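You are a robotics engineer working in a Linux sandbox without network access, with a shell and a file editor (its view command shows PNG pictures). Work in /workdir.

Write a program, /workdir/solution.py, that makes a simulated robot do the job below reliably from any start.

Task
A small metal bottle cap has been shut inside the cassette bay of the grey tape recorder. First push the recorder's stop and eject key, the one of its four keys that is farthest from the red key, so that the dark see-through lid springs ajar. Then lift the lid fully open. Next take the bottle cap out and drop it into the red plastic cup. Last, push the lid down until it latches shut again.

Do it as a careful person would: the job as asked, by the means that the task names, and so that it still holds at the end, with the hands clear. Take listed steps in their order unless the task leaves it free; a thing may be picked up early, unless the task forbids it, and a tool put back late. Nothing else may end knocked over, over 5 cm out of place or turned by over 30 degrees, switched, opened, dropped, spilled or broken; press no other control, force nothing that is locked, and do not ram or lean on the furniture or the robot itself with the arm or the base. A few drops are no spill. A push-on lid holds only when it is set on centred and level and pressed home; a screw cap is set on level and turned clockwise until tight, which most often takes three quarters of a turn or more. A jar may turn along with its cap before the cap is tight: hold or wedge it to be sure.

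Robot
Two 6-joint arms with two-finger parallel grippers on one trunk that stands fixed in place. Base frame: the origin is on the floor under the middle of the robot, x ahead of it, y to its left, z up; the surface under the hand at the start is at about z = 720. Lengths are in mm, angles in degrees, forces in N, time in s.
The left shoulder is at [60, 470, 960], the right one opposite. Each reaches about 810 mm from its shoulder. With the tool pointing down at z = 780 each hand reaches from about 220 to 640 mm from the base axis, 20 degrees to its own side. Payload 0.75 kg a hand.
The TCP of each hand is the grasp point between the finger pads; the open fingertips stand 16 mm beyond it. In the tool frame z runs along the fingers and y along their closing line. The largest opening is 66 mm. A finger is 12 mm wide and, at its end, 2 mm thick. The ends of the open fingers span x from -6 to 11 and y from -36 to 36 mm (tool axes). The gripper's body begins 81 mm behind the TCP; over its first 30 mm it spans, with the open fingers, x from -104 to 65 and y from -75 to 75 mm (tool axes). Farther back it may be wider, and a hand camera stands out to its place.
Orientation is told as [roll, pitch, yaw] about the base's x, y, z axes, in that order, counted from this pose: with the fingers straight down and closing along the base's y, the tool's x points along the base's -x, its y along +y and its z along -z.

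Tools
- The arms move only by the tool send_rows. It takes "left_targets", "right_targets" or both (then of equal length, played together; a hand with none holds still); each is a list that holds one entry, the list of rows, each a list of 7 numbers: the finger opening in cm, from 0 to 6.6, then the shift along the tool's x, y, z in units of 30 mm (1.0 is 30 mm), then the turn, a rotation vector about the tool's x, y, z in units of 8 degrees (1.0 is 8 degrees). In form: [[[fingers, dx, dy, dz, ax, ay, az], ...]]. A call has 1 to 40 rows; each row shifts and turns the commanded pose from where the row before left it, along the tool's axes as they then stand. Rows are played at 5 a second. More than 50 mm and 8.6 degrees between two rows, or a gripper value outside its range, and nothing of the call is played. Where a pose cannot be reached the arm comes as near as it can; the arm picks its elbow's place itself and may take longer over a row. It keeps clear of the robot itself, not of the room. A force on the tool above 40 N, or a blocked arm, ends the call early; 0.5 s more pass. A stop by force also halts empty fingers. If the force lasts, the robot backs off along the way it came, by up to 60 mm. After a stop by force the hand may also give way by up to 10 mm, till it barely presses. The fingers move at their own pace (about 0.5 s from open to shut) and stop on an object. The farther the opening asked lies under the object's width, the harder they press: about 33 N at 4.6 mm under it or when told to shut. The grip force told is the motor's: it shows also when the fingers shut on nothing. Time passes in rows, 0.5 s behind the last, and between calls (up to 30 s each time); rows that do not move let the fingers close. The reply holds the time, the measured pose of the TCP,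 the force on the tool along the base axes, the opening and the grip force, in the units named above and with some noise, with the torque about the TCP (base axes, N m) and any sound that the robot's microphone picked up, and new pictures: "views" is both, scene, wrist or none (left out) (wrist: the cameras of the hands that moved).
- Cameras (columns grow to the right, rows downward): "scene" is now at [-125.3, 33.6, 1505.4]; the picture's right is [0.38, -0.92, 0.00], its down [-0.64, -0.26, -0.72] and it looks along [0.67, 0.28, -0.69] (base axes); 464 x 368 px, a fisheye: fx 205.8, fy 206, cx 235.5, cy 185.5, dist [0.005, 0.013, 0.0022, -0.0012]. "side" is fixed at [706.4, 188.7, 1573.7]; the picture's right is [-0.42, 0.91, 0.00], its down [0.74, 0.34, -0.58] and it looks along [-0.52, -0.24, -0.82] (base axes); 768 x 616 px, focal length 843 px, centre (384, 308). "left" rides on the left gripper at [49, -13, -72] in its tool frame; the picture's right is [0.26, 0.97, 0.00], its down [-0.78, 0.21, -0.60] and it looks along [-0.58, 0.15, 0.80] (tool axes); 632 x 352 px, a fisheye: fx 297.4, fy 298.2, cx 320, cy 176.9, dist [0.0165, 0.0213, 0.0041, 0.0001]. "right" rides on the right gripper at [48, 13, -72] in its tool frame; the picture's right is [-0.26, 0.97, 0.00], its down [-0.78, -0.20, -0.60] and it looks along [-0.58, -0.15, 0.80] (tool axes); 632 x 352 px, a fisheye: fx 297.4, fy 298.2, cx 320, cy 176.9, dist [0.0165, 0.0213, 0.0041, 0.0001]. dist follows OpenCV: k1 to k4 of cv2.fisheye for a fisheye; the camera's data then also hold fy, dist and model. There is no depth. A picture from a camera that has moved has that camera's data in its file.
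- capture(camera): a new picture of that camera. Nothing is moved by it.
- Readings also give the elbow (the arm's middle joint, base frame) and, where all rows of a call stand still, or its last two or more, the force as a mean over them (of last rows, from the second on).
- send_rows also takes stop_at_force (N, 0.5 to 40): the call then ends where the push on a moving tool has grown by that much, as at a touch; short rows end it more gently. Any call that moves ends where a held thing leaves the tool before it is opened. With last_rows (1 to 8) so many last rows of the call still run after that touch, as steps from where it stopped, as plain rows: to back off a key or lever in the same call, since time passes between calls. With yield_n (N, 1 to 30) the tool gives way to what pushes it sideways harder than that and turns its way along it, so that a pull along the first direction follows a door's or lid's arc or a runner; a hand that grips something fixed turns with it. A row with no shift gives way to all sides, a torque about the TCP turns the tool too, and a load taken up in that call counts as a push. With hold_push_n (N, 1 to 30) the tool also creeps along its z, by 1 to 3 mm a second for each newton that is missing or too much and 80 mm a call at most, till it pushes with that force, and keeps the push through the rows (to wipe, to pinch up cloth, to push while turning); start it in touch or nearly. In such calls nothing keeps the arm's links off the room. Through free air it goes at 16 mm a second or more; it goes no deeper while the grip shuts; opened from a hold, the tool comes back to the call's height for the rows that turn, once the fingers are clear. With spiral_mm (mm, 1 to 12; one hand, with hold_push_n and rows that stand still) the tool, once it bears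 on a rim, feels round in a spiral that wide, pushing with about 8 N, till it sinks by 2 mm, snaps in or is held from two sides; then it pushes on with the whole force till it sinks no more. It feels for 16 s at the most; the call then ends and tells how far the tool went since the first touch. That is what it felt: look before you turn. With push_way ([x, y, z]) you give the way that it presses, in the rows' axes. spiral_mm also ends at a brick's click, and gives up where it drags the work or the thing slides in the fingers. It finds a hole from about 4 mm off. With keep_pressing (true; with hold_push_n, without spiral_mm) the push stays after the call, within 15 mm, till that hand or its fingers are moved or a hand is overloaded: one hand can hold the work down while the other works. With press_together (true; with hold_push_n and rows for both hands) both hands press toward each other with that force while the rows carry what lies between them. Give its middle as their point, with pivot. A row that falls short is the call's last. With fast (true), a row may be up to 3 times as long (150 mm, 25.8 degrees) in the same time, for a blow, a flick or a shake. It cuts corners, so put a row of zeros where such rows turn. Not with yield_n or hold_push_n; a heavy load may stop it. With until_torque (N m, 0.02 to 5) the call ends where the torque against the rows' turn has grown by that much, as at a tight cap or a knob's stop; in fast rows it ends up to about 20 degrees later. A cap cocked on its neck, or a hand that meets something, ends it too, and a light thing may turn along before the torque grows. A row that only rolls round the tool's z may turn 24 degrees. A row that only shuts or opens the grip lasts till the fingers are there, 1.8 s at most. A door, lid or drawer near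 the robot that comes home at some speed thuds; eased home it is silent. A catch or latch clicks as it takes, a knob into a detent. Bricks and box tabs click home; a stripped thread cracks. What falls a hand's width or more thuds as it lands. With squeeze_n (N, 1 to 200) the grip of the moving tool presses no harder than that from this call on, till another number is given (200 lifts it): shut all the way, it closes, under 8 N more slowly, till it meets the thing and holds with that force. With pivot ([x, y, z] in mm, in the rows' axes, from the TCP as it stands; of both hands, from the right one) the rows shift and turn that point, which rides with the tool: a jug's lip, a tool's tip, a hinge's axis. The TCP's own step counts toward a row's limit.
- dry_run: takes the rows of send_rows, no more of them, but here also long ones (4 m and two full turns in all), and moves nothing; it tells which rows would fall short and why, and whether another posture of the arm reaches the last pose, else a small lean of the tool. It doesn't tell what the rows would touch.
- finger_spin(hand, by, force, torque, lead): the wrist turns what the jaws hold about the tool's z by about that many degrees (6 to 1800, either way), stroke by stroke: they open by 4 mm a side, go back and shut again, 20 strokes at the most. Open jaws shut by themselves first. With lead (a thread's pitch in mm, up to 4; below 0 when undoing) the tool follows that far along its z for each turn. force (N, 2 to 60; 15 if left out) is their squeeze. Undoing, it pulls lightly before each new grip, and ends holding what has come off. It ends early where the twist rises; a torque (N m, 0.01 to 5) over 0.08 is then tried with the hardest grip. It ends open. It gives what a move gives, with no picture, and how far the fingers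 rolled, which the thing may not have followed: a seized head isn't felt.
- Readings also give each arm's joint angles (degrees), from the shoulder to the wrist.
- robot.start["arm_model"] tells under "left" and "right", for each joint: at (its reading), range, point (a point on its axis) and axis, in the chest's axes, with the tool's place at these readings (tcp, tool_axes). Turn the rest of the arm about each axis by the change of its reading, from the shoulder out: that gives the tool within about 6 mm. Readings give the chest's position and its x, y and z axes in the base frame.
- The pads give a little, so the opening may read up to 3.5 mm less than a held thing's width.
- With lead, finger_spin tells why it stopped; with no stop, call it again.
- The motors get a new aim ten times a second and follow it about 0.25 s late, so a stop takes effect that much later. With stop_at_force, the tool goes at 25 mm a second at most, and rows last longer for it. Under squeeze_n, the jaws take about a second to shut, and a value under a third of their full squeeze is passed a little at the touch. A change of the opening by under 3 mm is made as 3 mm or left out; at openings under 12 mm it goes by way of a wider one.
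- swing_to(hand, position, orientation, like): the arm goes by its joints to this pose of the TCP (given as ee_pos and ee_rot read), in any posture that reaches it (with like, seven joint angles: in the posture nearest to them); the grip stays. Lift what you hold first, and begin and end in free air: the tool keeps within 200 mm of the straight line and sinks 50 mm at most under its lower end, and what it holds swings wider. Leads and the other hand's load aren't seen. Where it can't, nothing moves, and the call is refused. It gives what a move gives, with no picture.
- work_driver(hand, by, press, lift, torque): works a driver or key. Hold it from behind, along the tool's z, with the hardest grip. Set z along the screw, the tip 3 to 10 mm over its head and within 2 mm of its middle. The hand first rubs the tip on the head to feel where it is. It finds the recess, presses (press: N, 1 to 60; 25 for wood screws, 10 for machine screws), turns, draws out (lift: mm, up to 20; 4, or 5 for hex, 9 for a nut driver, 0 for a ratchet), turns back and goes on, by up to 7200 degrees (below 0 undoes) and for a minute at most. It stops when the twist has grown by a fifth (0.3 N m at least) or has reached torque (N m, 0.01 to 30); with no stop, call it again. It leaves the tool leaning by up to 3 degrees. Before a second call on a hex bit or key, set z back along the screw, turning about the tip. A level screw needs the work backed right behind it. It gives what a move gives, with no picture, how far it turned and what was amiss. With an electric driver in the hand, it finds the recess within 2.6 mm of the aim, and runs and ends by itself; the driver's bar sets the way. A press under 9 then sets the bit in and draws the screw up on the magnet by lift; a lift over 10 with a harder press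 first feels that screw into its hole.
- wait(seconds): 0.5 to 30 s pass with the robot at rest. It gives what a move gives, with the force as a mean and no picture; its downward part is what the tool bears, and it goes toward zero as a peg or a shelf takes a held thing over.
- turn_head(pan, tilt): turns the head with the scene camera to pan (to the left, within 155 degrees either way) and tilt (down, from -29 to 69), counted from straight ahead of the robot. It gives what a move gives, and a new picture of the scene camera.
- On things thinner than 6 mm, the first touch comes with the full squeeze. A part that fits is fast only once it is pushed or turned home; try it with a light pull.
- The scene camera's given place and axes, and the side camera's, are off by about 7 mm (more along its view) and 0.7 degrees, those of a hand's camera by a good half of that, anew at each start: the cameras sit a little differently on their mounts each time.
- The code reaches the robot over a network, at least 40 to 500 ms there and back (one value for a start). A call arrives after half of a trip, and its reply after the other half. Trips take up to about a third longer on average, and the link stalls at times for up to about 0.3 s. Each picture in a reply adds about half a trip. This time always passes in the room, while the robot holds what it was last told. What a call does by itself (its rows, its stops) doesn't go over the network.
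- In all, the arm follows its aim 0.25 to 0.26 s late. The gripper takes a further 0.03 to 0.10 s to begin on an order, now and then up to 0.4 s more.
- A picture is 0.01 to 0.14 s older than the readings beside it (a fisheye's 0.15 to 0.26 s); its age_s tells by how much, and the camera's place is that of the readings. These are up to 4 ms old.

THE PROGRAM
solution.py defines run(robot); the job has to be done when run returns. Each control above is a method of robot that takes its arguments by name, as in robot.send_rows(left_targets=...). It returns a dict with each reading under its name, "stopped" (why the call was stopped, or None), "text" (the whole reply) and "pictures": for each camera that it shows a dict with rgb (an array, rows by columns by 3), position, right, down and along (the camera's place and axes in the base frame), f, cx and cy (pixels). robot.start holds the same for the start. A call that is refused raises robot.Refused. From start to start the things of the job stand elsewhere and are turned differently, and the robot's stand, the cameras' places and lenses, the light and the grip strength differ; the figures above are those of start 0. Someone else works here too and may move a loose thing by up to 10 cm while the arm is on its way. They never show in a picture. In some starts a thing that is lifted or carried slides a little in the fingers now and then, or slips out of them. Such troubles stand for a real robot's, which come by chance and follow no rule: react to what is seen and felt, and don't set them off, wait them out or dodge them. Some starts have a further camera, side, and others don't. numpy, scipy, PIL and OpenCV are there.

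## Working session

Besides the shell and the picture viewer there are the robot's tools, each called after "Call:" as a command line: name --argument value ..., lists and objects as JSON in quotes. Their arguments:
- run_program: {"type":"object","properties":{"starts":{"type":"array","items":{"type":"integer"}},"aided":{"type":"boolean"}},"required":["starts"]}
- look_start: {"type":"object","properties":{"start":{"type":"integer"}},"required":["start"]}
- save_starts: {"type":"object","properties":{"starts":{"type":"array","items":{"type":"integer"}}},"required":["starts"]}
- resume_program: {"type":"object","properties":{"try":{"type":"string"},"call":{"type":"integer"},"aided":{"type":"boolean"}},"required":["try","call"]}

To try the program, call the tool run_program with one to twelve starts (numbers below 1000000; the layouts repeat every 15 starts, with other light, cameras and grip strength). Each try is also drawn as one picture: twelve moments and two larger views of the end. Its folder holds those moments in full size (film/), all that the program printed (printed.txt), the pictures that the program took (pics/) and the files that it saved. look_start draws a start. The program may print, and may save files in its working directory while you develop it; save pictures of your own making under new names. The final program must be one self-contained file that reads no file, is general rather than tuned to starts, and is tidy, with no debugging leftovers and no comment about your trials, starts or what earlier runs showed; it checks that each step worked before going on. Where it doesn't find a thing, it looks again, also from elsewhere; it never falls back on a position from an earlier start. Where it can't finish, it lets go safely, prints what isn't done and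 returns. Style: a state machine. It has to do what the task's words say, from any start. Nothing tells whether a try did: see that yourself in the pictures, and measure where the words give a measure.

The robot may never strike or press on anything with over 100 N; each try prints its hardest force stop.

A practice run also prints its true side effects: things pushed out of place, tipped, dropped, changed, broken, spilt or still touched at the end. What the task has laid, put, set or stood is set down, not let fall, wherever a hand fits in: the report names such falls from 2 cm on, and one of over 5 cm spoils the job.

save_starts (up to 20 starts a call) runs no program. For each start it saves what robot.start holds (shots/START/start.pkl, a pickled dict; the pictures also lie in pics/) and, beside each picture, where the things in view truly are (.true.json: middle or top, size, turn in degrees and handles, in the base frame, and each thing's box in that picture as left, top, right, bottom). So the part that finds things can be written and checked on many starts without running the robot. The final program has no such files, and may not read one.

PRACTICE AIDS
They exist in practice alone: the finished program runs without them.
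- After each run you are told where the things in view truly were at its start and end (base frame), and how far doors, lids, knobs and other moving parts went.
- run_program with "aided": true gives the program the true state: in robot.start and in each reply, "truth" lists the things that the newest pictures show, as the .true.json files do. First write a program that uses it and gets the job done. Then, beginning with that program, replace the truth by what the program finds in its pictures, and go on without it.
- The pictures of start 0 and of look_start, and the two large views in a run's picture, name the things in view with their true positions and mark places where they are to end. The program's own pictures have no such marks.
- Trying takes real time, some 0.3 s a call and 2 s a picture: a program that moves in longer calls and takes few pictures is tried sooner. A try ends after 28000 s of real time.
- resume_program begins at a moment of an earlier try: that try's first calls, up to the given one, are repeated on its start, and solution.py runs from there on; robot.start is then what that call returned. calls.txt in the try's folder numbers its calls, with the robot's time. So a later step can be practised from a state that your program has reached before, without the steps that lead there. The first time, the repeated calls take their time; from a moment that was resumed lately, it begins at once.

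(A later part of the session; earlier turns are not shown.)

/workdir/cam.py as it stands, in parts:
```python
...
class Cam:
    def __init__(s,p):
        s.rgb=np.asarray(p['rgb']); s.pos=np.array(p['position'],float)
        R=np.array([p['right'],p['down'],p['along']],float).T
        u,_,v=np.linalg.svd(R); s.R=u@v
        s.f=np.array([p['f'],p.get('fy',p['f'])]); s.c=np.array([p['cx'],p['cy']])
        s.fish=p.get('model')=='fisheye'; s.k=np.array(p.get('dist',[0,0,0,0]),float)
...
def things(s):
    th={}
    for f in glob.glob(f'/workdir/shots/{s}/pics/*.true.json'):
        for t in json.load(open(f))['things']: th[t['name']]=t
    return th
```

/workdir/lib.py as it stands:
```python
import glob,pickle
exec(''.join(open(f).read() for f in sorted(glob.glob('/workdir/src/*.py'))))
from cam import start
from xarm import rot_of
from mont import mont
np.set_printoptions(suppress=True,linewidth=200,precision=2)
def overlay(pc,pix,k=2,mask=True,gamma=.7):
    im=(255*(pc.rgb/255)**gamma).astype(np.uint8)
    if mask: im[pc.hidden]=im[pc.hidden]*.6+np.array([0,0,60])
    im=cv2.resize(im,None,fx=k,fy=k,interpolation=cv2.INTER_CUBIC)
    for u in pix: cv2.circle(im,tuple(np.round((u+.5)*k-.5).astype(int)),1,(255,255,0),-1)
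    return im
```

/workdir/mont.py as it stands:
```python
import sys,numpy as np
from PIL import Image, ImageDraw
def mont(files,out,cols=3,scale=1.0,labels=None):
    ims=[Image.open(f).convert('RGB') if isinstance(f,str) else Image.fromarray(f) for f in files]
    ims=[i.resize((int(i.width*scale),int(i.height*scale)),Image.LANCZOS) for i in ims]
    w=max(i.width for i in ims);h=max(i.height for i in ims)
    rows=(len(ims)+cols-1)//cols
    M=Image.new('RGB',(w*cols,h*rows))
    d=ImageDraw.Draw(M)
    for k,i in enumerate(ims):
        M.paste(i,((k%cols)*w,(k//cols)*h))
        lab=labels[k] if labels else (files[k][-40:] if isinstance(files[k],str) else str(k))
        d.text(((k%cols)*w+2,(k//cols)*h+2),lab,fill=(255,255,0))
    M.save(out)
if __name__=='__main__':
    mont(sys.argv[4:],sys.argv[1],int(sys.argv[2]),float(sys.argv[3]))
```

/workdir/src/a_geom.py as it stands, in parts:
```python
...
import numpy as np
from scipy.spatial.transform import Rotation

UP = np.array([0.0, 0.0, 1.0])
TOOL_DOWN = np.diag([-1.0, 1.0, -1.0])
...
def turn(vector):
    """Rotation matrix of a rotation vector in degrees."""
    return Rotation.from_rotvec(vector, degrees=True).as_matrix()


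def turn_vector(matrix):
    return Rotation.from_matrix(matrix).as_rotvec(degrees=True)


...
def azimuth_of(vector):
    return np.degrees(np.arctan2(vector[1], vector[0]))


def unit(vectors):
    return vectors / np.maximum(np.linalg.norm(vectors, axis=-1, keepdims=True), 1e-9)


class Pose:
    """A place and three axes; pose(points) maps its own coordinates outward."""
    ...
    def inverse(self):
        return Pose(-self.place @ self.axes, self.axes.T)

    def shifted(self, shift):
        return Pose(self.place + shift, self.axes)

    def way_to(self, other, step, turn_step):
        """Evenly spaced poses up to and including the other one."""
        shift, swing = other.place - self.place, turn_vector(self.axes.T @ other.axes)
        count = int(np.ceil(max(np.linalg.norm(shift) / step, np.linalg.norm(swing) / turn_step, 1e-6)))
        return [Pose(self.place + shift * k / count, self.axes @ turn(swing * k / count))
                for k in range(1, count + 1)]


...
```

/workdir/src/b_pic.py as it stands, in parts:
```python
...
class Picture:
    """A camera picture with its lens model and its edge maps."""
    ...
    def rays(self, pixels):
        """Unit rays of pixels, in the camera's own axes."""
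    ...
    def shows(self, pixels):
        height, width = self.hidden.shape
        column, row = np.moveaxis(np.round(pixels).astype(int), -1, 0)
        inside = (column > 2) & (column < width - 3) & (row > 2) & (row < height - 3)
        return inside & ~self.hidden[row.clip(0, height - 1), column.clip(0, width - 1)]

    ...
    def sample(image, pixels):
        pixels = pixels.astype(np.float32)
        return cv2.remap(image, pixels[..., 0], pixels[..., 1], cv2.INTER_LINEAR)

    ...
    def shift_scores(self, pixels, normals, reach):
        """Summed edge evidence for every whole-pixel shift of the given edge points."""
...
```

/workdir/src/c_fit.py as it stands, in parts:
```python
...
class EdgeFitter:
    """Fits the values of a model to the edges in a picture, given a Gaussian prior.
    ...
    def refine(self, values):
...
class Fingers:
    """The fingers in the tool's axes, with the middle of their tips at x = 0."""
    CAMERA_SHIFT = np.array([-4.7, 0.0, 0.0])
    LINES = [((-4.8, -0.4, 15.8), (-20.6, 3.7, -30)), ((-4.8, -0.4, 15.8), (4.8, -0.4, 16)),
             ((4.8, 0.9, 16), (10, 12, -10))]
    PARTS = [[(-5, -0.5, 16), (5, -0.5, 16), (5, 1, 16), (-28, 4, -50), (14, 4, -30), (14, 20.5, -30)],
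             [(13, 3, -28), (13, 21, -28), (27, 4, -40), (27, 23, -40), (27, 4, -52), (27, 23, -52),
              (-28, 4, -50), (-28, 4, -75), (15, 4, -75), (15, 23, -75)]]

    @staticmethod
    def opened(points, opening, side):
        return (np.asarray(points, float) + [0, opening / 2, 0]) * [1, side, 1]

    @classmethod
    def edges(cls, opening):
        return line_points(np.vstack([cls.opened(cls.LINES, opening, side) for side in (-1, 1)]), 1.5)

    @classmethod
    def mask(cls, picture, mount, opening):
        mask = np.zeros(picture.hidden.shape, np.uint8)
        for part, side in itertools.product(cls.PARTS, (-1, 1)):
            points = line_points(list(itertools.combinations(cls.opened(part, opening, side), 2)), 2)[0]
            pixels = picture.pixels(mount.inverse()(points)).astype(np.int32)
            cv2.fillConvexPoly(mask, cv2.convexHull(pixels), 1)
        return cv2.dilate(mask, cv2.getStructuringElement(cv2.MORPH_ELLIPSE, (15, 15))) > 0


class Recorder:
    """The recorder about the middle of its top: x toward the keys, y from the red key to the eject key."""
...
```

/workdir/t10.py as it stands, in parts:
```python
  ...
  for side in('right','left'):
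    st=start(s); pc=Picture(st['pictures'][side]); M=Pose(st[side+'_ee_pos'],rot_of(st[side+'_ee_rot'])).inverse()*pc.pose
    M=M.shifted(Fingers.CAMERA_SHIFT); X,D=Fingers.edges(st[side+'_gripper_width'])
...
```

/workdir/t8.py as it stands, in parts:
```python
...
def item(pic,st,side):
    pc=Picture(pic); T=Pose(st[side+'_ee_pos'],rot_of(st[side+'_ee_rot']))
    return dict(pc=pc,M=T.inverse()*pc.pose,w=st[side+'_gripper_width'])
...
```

View /workdir/v/a.png

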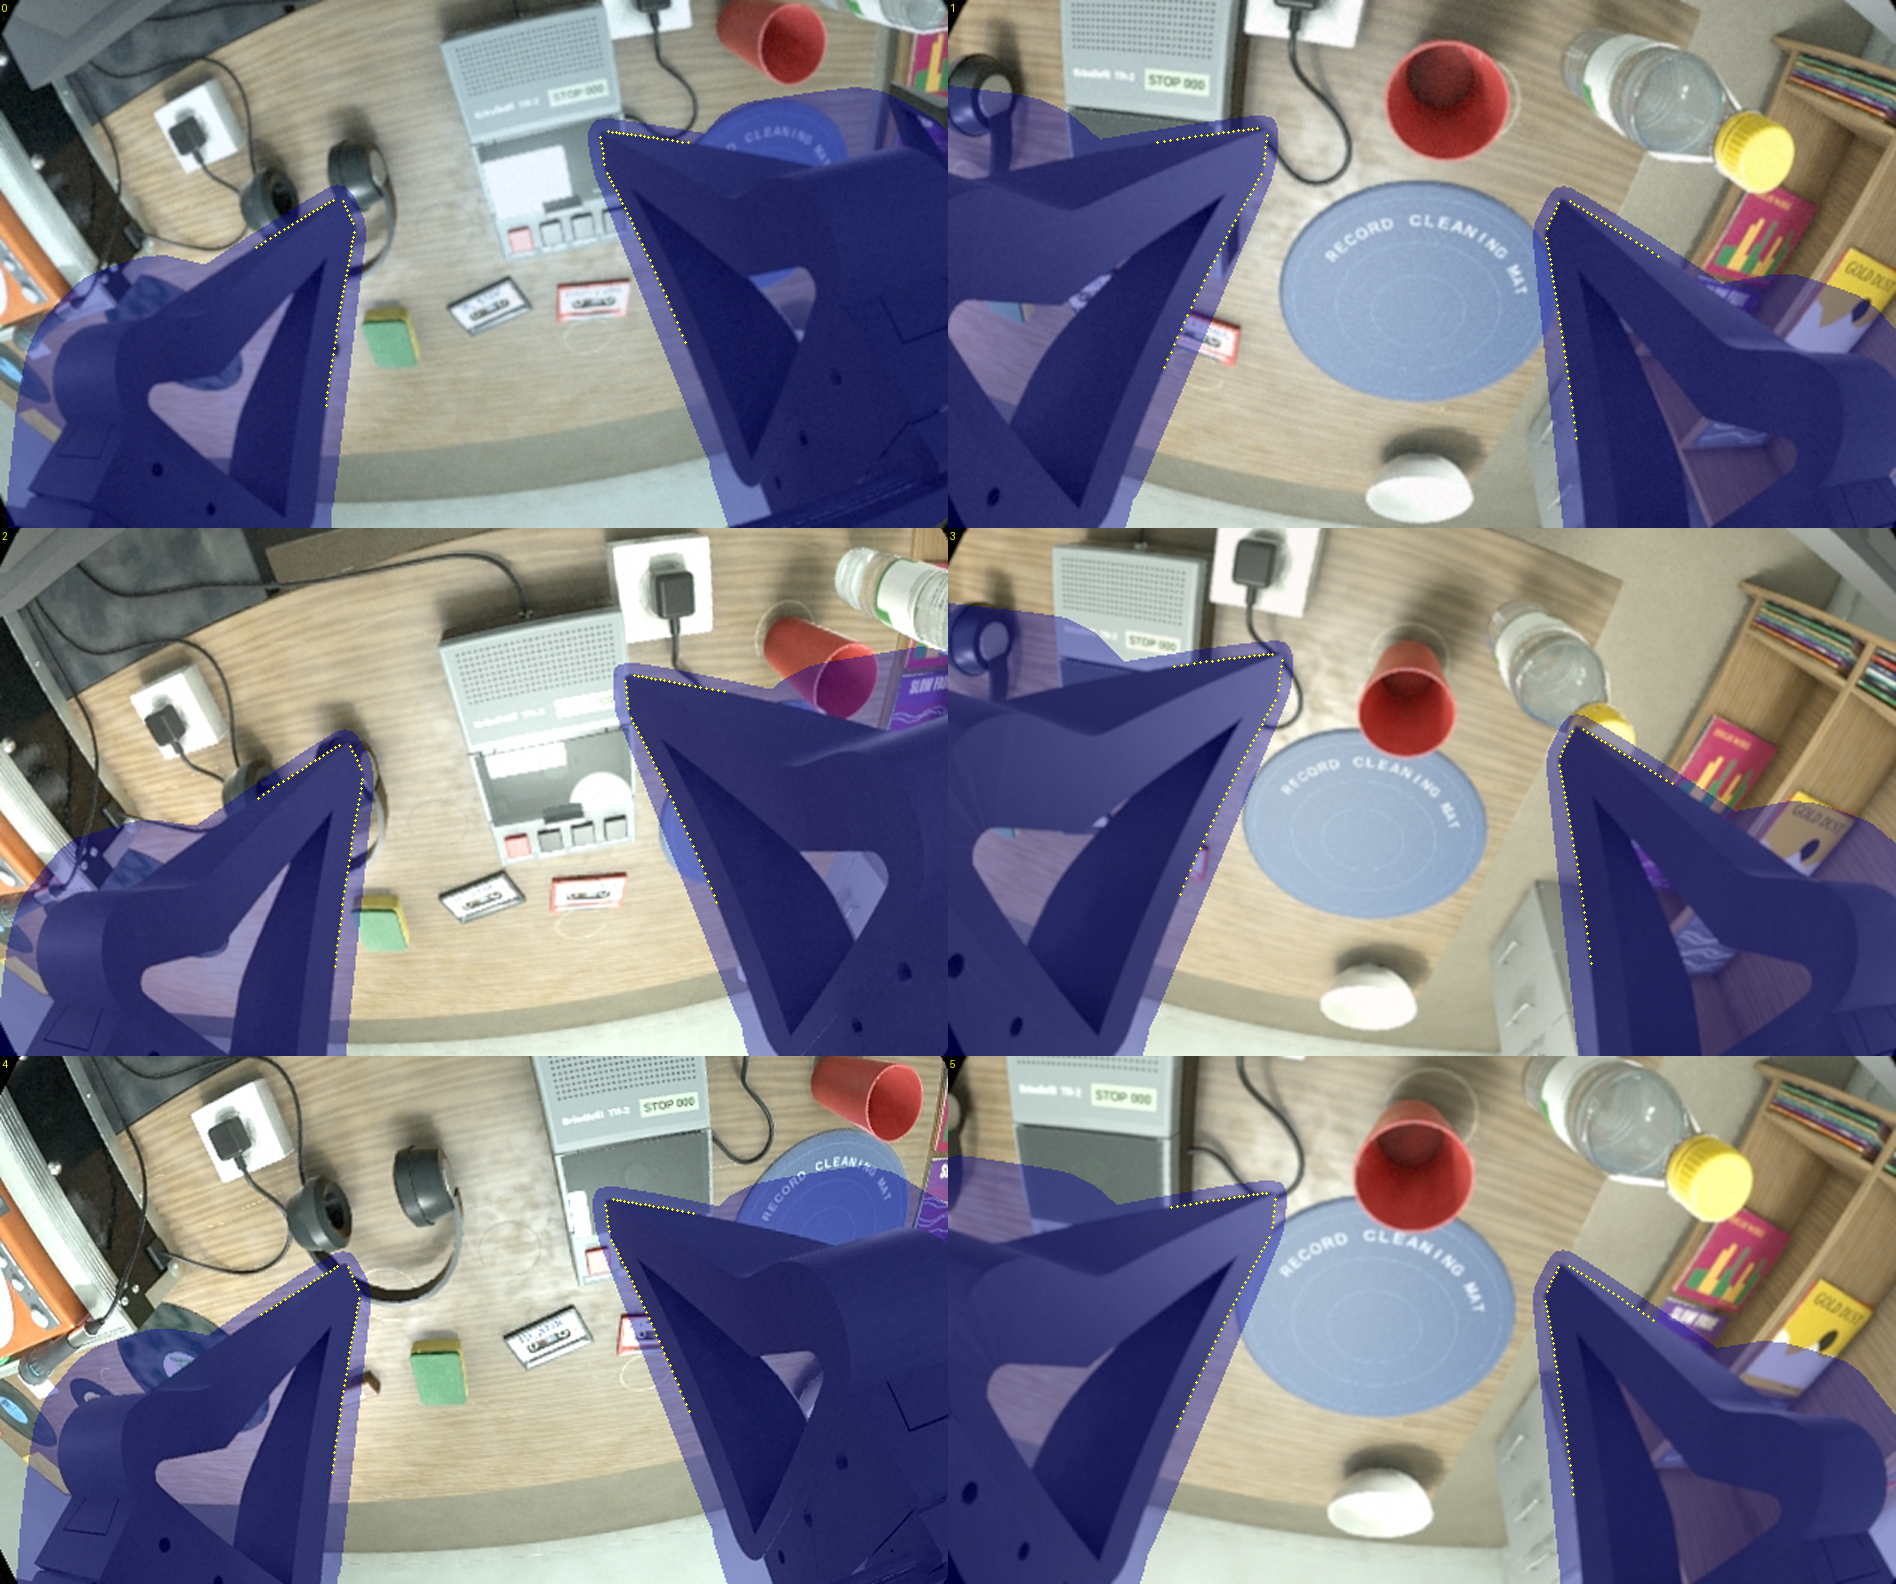

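```bash
cd /workdir; python3 - <<'EOF'
s=open('src/c_fit.py').read()
s=s.replace("[(13, 3, -28), (13, 21, -28), (27, 4, -40), (27, 23, -40), (27, 4, -52), (27, 23, -52),","[(13, 3, -28), (13, 21, -28), (23, 4, -41), (23, 23, -41), (24, 4, -52), (24, 23, -52),")
open('src/c_fit.py','w').write(s)
EOF
cat > src/d_arm.py <<'EOF'


# ---------------------------------------------------------------- the arm

class OutOfReach(Exception):
    pass


class Arm:
    """Moves one hand through poses as the motors read them, leading each joint by its friction."""
    JOINTS = [0, 1, 3, 4, 5, 6]

    def __init__(self, robot, side):
        self.robot, self.side, self.reply = robot, side, robot.start
        model, chest = robot.start["arm_model"][side], np.array(robot.start["chest position"])
        self.zero = np.array(model["at"])[self.JOINTS]
        self.limits = np.array(model["range"])[self.JOINTS] + [4, -4]
        self.limits[2, 0] += 12
        self.pivots = np.array(model["point"])[self.JOINTS] + chest
        self.joint_axes = unit(np.array(model["axis"])[self.JOINTS])
        self.tool = Pose(model["tcp"] + chest, Rotation.from_matrix(np.transpose(model["tool_axes"])).as_matrix())
        self.shoulder = self.pivots[1]
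        self.command, self.opening = self.pose, 66.0
        self.sense, self.bias = np.zeros(6), np.zeros(6)
        self.heard = ""

    def read(self, name):
        return self.reply[f"{self.side}_{name}"]

    @property
    def pose(self):
        axes = Rotation.from_euler("xyz", self.read("ee_rot"), degrees=True).as_matrix() @ TOOL_DOWN
        return Pose(self.read("ee_pos"), axes)

    @property
    def width(self):
        return self.read("gripper_width")

    @property
    def angles(self):
        angles = np.array(self.read("joint angles"))[self.JOINTS]
        return self.solve(self.pose, angles, within_limits=False)

    def forward(self, angles):
        """Tool pose and Jacobian (per degree) at the given joint angles."""
        link, pivots, axes = Pose(), [], []
        for pivot, axis, swing in zip(self.pivots, self.joint_axes, turn(self.joint_axes * (angles - self.zero)[:, None])):
            pivots.append(link(pivot))
            axes.append(link.axes @ axis)
            link = link * Pose(pivot - swing @ pivot, swing)
        tool = link * self.tool
        return tool, np.vstack([np.radians(np.cross(axes, tool.place - pivots)).T, np.transpose(axes)])

    def solve(self, pose, angles=None, within_limits=True):
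        if angles is None:
            waist = azimuth_of(pose([0, 0, -200]) - self.shoulder)
            spin = (waist - azimuth_of(pose.axes[:, 1]) + 270) % 360 - 180
            angles = [waist, 35, 70, 0, 70, spin]
        angles = np.array(angles, float)
        for _ in range(40):
            tool, jacobian = self.forward(angles)
            miss = np.r_[pose.place - tool.place, turn_vector(pose.axes @ tool.axes.T)]
            if np.abs(miss).max() < 0.02:
                break
            step = np.linalg.solve(jacobian.T @ jacobian + 1e-3 * np.eye(6), jacobian.T @ miss)
            angles += step * min(1, 12 / np.abs(step).max())
        outside = np.any((angles < self.limits[:, 0]) | (angles > self.limits[:, 1]))
        if within_limits and (outside or np.abs(miss).max() > 0.5):
            raise OutOfReach
        return angles

    def reaches(self, *poses):
        try:
            for pose in poses:
                self.solve(pose)
        except OutOfReach:
            return False
        return True

    def lead(self, angles):
        """How far each joint must be told to go beyond its aim, against sag and friction."""
        stretch = np.linalg.norm((self.forward(angles)[0]([0, 0, -200]) - self.shoulder)[:2])
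        sag = np.array([0, -stretch / 315, -0.2, 0.1, 0, 0])
        friction = np.array([0.15, stretch / 415, 0.38, 0.15, 0.28, 0.2])
        return sag + self.bias + self.sense * friction

    def send(self, poses, hold=0, **options):
        rows = []
        for pose in poses:
            for part in self.command.way_to(pose, 45, 8):
                step = self.command.inverse() * part
                rows.append([*step.place / 30, *turn_vector(step.axes) / 8])
                self.command = part
        rows = [[self.opening / 10] + [float(value) for value in row] for row in rows + [[0] * 6] * hold]
        self.heard = ""
        for first in range(0, len(rows), 40):
            self.reply = self.robot.send_rows(**{f"{self.side}_targets": [rows[first:first + 40]]}, **options)
            self.heard += str(self.reply.get("heard") or "")
            if self.reply["stopped"] or any("out of reach" in key for key in self.reply):
                self.command = self.pose
                return False
        return True

    def follow(self, path, free=True, hold=1):
        """Go through joint angles; in free air, learn from where the arm comes to rest."""
        last, poses = self.angles, []
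        for angles in path:
            moved = np.abs(angles - last) > 0.08
            self.sense = np.where(moved, np.sign(angles - last), self.sense)
            last = np.where(moved, angles, last)
            poses.append(self.forward(angles + self.lead(angles))[0])
        done = self.send(poses, hold)
        if done and free:
            self.bias = np.clip(self.bias + 0.6 * (path[-1] - self.angles), -0.6, 0.6)
        return done

    def move(self, *poses, step=20.0, free=True, hold=1):
        """Go in straight lines, step mm to a row."""
        last, path = self.pose, [self.angles]
        for pose in poses:
            for part in last.way_to(pose, step, min(6.0, step / 2)):
                path.append(self.solve(part, path[-1]))
            last = pose
        return self.follow(path[1:], free, hold)

    def travel(self, pose):
        """Go by the joints, for long ways and turns well above the table."""
        start, end = self.angles, self.solve(pose)
        count = max(np.abs(end - start).max() / 6, np.linalg.norm(pose.place - self.pose.place) / 25, 2)
        return self.follow(np.linspace(start, end, int(count) + 1)[1:])

    def swing(self, pose):
        """Go to a pose that is given outright, so that the commanded pose is known exactly."""
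        like = np.insert(self.solve(pose), 2, 0)
        orientation = Rotation.from_matrix(pose.axes @ TOOL_DOWN).as_euler("xyz", degrees=True)
        self.reply = self.robot.swing_to(hand=self.side, position=pose.place.tolist(),
                                         orientation=orientation.tolist(), like=like.tolist())
        self.command = self.pose if self.reply["stopped"] else pose

    def grip(self, opening, squeeze=None):
        self.opening = opening
        self.send([], hold=7 if squeeze else 4, **({"squeeze_n": squeeze} if squeeze else {}))
EOF
cat > src/e_world.py <<'EOF'


# ---------------------------------------------------------------- what is known of the scene

def circle(radius, height, count=48):
    angles = np.linspace(0, 2 * np.pi, count, endpoint=False)
    return np.c_[radius * np.cos(angles), radius * np.sin(angles), np.full(count, height)]


def redness(rgb):
    red, green, blue = np.moveaxis(rgb.astype(np.float32), -1, 0)
    return (red - green - 0.5 * np.abs(green - blue)) / (red + green + blue + 30)


def greenness(rgb):
    red, green, blue = np.moveaxis(rgb.astype(np.float32), -1, 0)
    return (green - np.maximum(red, blue)) / (red + green + blue + 20)


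@dataclass
class Round:
    """A round thing of one colour, about the middle of its foot."""
    hull: np.ndarray
    colour: object
    threshold: float


CUP_HEIGHT = 100.0
CUP = Round(np.vstack([circle(26, 0), circle(36.5, CUP_HEIGHT)]), redness, 0.16)
CAP = Round(np.vstack([circle(15.5, 0), circle(13.3, 5.5)]), greenness, 0.10)


class World:
    """Kalman estimate of the recorder, its lid and the error in the hand's readings."""
    PLACE, YAW, LID, SHIFT, TILT = slice(0, 3), 3, 4, slice(5, 8), slice(8, 11)
    TABLE = 720.0

    def __init__(self, robot, arm):
        self.robot, self.arm, self.recorder = robot, arm, Recorder()
        self.values = np.zeros(11)
        self.values[2] = self.TABLE + Recorder.HEIGHT
        self.covariance = np.diag(np.array([20, 20, 4, 6, 1, 6, 6, 6, 3, 3, 3.0]) ** 2)
        self.told_mount = arm.pose.inverse() * Picture(robot.start["pictures"][arm.side]).pose
        self.mount = self.told_mount.shifted(Fingers.CAMERA_SHIFT)
        self.told, self.picture = arm.pose, None

    @property
    def table(self):
        return self.values[2] - Recorder.HEIGHT

    @property
    def lid(self):
        return self.values[self.LID]

    def frame(self, values=None):
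        values = self.values if values is None else values
        return Pose(values[self.PLACE], turn(UP * values[self.YAW]))

    def true_pose(self, told, values=None):
        values = self.values if values is None else values
        return Pose(told.place + values[self.SHIFT], turn(values[self.TILT]) @ told.axes)

    def told_pose(self, true):
        return Pose(true.place - self.values[self.SHIFT], turn(-self.values[self.TILT]) @ true.axes)

    def camera(self, values=None):
        return self.true_pose(self.told, values) * self.mount

    def loosen(self, index, spread):
        self.covariance[index, index] += np.square(spread)

    def expect_lid(self, angle, spread):
        self.covariance[self.LID, :] = self.covariance[:, self.LID] = 0
        self.values[self.LID], self.covariance[self.LID, self.LID] = angle, spread ** 2

    def capture(self, mask=True):
        """Take a wrist picture; the hand's error may have drifted with the way gone since the last one."""
        self.picture = Picture(self.robot.capture(camera=self.arm.side)["pictures"][self.arm.side])
        if mask:
            self.picture.hidden = Fingers.mask(self.picture, self.mount, self.arm.width)
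        told = self.picture.pose * self.told_mount.inverse()
        gone = self.told.inverse() * told
        way = min(np.linalg.norm(gone.place) + 2 * np.linalg.norm(turn_vector(gone.axes)), 300)
        self.loosen([5, 6, 7], 1.2 + way / 90)
        self.loosen([8, 9, 10], 0.4 + way / 200)
        self.loosen([0, 1, 3], 0.3)
        self.told = told

    def calibrate(self):
        """Find how the camera sits on the hand from the edges of the open fingers."""
        self.capture(mask=False)
        points, directions = Fingers.edges(self.arm.width)
        nominal = self.told_mount.shifted(Fingers.CAMERA_SHIFT)

        def mount(values):
            return Pose(nominal.place + values[:3], turn(values[3:]) @ nominal.axes)

        def edges(values):
            view = mount(values).inverse()
            return view(points), directions @ view.axes.T

        fit = EdgeFitter(self.picture, edges, lambda values: np.ones(len(points), bool), np.zeros(6),
                         np.diag([16, 16, 16, 0.16, 0.16, 0.16])).solve()
        if fit.quality > 0.62:
            self.mount = mount(fit.values)
        return fit.quality > 0.62

    def fitter(self, values, covariance):
        def edges(values):
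            points, directions = self.recorder.edges(values[self.LID])
            view = self.camera(values).inverse() * self.frame(values)
            return view(points), directions @ view.axes.T

        def visible(values):
            return self.recorder.visible(values[self.LID], self.frame(values).inverse()(self.camera(values).place))

        return EdgeFitter(self.picture, edges, visible, values, covariance)

    def believable(self, fit):
        """Enough edges match, and the red key, if in view, is the reddest of the keys."""
        if fit.seen < 40 or fit.quality < 0.3:
            return False
        view = self.camera(fit.values).inverse() * self.frame(fit.values)
        reds = []
        for low, high in Recorder.KEYS:
            pixels = self.picture.pixels(view(np.random.default_rng(0).uniform(low, high, (200, 3))))
            pixels = pixels[self.picture.shows(pixels)]
            colours = self.picture.sample(self.picture.rgb, pixels[None])[0] if len(pixels) > 120 else None
            reds.append(np.nan if colours is None else np.percentile(redness(colours), 85))
        return not (reds[0] < 0.02 or any(red > 0.08 for red in reds[1:]))

    def adopt(self, fit):
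        if not self.believable(fit):
            return False
        self.values, self.covariance = fit.values, fit.covariance
        return True

    def track(self):
        """Update from the latest picture; False if the recorder is not seen where it was."""
        return self.adopt(self.fitter(self.values, self.covariance).solve())

    def track_lid(self, angles, spread):
        """Update from the latest picture, trying the lid at several angles."""
        fits = []
        for angle in angles:
            self.expect_lid(angle, spread)
            fits.append(self.fitter(self.values, self.covariance).solve(3))
        return self.adopt(max(fits, key=lambda fit: fit.merit))

    def from_above(self, middle, reach, scale):
        """The latest picture as seen from straight above, true to scale at the height of the middle."""
        grid = np.stack(np.meshgrid(*[np.arange(-reach, reach + 1) * scale] * 2), -1)
        points = middle + np.dstack([grid, np.zeros(grid.shape[:2])])
        pixels = self.picture.pixels(self.camera().inverse()(points))
        smooth = cv2.GaussianBlur(self.picture.rgb, (0, 0), 0.8)
        plan = Picture({"rgb": self.picture.sample(smooth, pixels), "position": middle, "f": 1, "cx": 0, "cy": 0,
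                        "right": [1, 0, 0], "down": [0, 1, 0], "along": [0, 0, 1]})
        plan.hidden = cv2.dilate(np.uint8(~self.picture.shows(pixels)), np.ones((5, 5))) > 0
        return plan

    def search(self, reach=130, scale=2.5):
        """Look for the recorder anywhere in the latest picture, turned any way."""
        camera = self.camera()
        ray = camera.axes @ self.picture.rays(self.picture.centre * [1, 0.6])
        middle = camera.place + ray * (self.values[2] - camera.place[2]) / ray[2]
        plan = self.from_above(middle, reach, scale)
        points, directions = self.recorder.edges(self.lid)
        flat = (self.recorder.visible(self.lid, np.array([100, 0, 1e4])) & (np.abs(points[:, 2] - 4) < 6)
                & (np.abs(directions[:, 2]) < 0.5))
        hints = []
        for yaw in range(-180, 180, 5):
            spin = turn(UP * yaw)[:2].T
            scores = plan.shift_scores(points[flat] @ spin / scale + reach,
                                       np.cross(directions[flat], UP) @ spin, reach)
            row, column = np.unravel_index(scores.argmax(), scores.shape)
            hints.append((scores.max(), *middle[:2] + (np.array([column, row]) - reach) * scale, yaw))
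        covariance, fits = self.covariance.copy(), []
        for index, spread in ((0, 8), (1, 8), (self.YAW, 3)):
            covariance[index, :] = covariance[:, index] = 0
            covariance[index, index] = spread ** 2
        for _, *hint in sorted(hints, reverse=True)[:6]:
            values = self.values.copy()
            values[[0, 1, self.YAW]] = hint
            fits.append(self.fitter(values, covariance).solve(3))
        fits = [fit for fit in fits if fit.seen > 150 and self.believable(fit)]
        return bool(fits) and self.adopt(max(fits, key=lambda fit: fit.merit))

    def find_round(self, thing, foot, spread):
        """Places of the feet of all blobs in the latest picture that have the thing's colour, shape and size."""
        picture, camera = self.picture, self.camera()
        mask = (thing.colour(cv2.GaussianBlur(picture.rgb, (0, 0), 0.8)) > thing.threshold) & ~picture.hidden
        mask = cv2.morphologyEx(np.uint8(mask), cv2.MORPH_CLOSE, np.ones((5, 5), np.uint8))
        normals, view, found = circle(1, 0, 36)[:, :2], camera.inverse(), []
        for contour in cv2.findContours(mask, cv2.RETR_EXTERNAL, cv2.CHAIN_APPROX_NONE)[0]:
            pixels = contour[:, 0].astype(float)
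            ray = camera.axes @ picture.rays(pixels.mean(0))
            if cv2.contourArea(contour) < 60 or ray[2] > -0.2:
                continue
            extremes = pixels[(pixels @ normals.T).argmax(0)]
            clear = picture.shows(extremes + 2 * normals)
            if clear.sum() < 16:
                continue
            extent = (extremes * normals).sum(1) + 0.5

            def misfit(place):
                outline = picture.pixels(view(thing.hull + place))
                return np.r_[((outline @ normals.T).max(0) - extent)[clear] / 2, (place[2] - foot) / spread]

            middle = thing.hull[:, 2].mean()
            guess = camera.place + ray * (foot + middle - camera.place[2]) / ray[2] - UP * middle
            place = least_squares(misfit, guess, loss="soft_l1").x
            size = np.ptp(picture.pixels(view(thing.hull + place)), axis=0).mean()
            error = 2 * np.percentile(np.abs(misfit(place)[:-1]), 80)
            if error < 1 + 0.03 * size and abs(place[2] - foot) < 3 * spread:
                found.append((error / size, place))
        return [place for _, place in sorted(found, key=lambda item: item[0])]
EOF
sed -i 's/^from scipy.spatial.transform import Rotation/from scipy.optimize import least_squares\nfrom scipy.spatial.transform import Rotation/' src/a_geom.py
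cat > t11.py <<'EOF'
from lib import *
from cam import things
import time
class Fake:
    def __init__(s,st): s.start=st
    def capture(s,camera): return s.start
ims=[]
for s in range(20):
    st=start(s); rb=Fake(st); A=Arm(rb,'right'); W=World(rb,A); ok=W.calibrate(); W.capture(); t=time.time()
    th=things(s); r=W.search(); f=W.fitter(W.values,W.covariance+np.eye(11)*.01); g=f.refine(W.values)
    print(s,ok,r,W.values[:3]-th['tape recorder']['centre']-[0,0,26],W.values[3:],g.seen,round(g.quality,2),round(time.time()-t,1),[(p-th['plastic cup']['centre']+[0,0,50]).round() for p in W.find_round(CUP,720,15)],W.find_round(CAP,720,15))
    ims.append(overlay(W.picture,f.outline(W.values)[1],2)[:500,500:1100])
mont(ims,'v/a.png',5,.65)
EOF
python3 t11.py
```

```text
0 True True [-5.5   0.38 -0.24] [-0.93 -0.27  0.64 -1.49  0.58  0.41  0.12  0.12] 310 0.62 3.4 [] [array([471.  , 348.28, 712.81])]
1 True True [-16.37  -0.19  -0.85] [-0.62  0.1  -1.2   0.66  2.05 -1.24 -1.37  1.46] 328 0.63 2.7 [] []
2 True True [-0.82  2.52 -1.51] [-0.06 -0.27 -1.37 -0.31  3.66  0.   -0.2   0.12] 458 0.56 2.8 [array([-4.,  2.,  3.])] []
3 True True [ 4.35 -7.99 -0.98] [-2.77 -0.24 -1.08  1.7   2.38  0.38 -0.42 -0.96] 489 0.61 3.0 [array([13., -9.,  4.])] []
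4 True True [  3.01 -18.68   0.8 ] [-1.12  0.23  3.35 -1.96 -1.95  1.63  1.44 -0.93] 378 0.65 2.8 [array([ 13., -22.,  -6.])] []
5 True True [13.09  1.85 -1.41] [-1.39 -0.57  6.06 -0.71  3.43  0.5   2.26 -0.49] 455 0.52 3.3 [array([15., -1.,  7.])] []
6 True True [  0.05 -15.91  -2.9 ] [ 4.82 -0.15  0.93 -7.62  7.05  2.03  1.6   2.97] 315 0.66 3.5 [] []
7 True True [-5.19  6.68 -0.27] [ 2.96 -0.14  3.44 -1.44  0.65  0.7   1.5   0.13] 306 0.63 3.4 [] []
8 True True [ 0.17  7.38 -0.8 ] [-1.69 -0.03  0.14  0.85  1.95 -1.68 -0.54  2.21] 416 0.57 2.8 [array([3., 9., 8.])] []
9 True True [-10.14   2.12  -1.75] [ 0.75 -0.06 -6.04 -1.07  4.25  0.43 -1.81  0.16] 456 0.62 3.0 [array([-17.,   0.,   7.])] [array([433.17, 423.91, 708.54])]
10 True True [-11.91 -24.79  -0.28] [ 5.08 -0.25 -1.29 -3.9   0.67  1.76 -0.33  0.02] 282 0.69 2.7 [] []
11 True True [-11.31   5.55  -0.31] [ 2.28  0.18  2.23  0.2   0.75 -0.86  0.37  1.75] 282 0.66 2.8 [array([-16.,   0.,   5.])] []
12 True True [11.61  3.9  -1.13] [-3.05  0.03  2.58  3.19  2.75 -1.18  1.86 -1.33] 342 0.58 2.8 [array([25.,  5.,  6.])] []
13 True True [-13.82   3.32  -0.43] [ 2.69 -0.16  0.31  0.2   1.05 -1.7  -0.99  2.29] 253 0.67 2.6 [] []
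14 True True [ -7.39 -23.36  -0.  ] [ 4.44 -0.38 -0.72 -1.23  0.01  0.27 -0.8   0.59] 294 0.61 3.8 [] []
15 True True [-8.21 -8.85  1.36] [ 0.2  -0.02  1.36  4.39 -3.3  -2.11 -0.32  1.01] 288 0.66 2.6 [] []
16 True True [-10.63   8.71   1.62] [-1.64  0.35  0.91  1.37 -3.94 -0.35 -0.68  1.28] 192 0.68 2.6 [] []
17 True True [ 1.71  3.32 -1.21] [ 0.18 -0.57 -2.07 -0.17  2.93  0.1  -0.76  0.13] 445 0.54 2.6 [array([-4., -3., 10.])] []
18 True True [ 4.33 -7.82 -1.1 ] [-3.3  -0.43 -1.74  0.05  2.66  1.11 -0.24 -1.23] 503 0.57 2.9 [array([14., -6.,  4.])] []
19 True True [ 14.54 -17.64  -1.56] [-4.4  -0.21  2.92 -2.02  3.8   2.44  1.57 -2.67] 442 0.54 2.7 [array([ 29., -16.,   1.])] []
```

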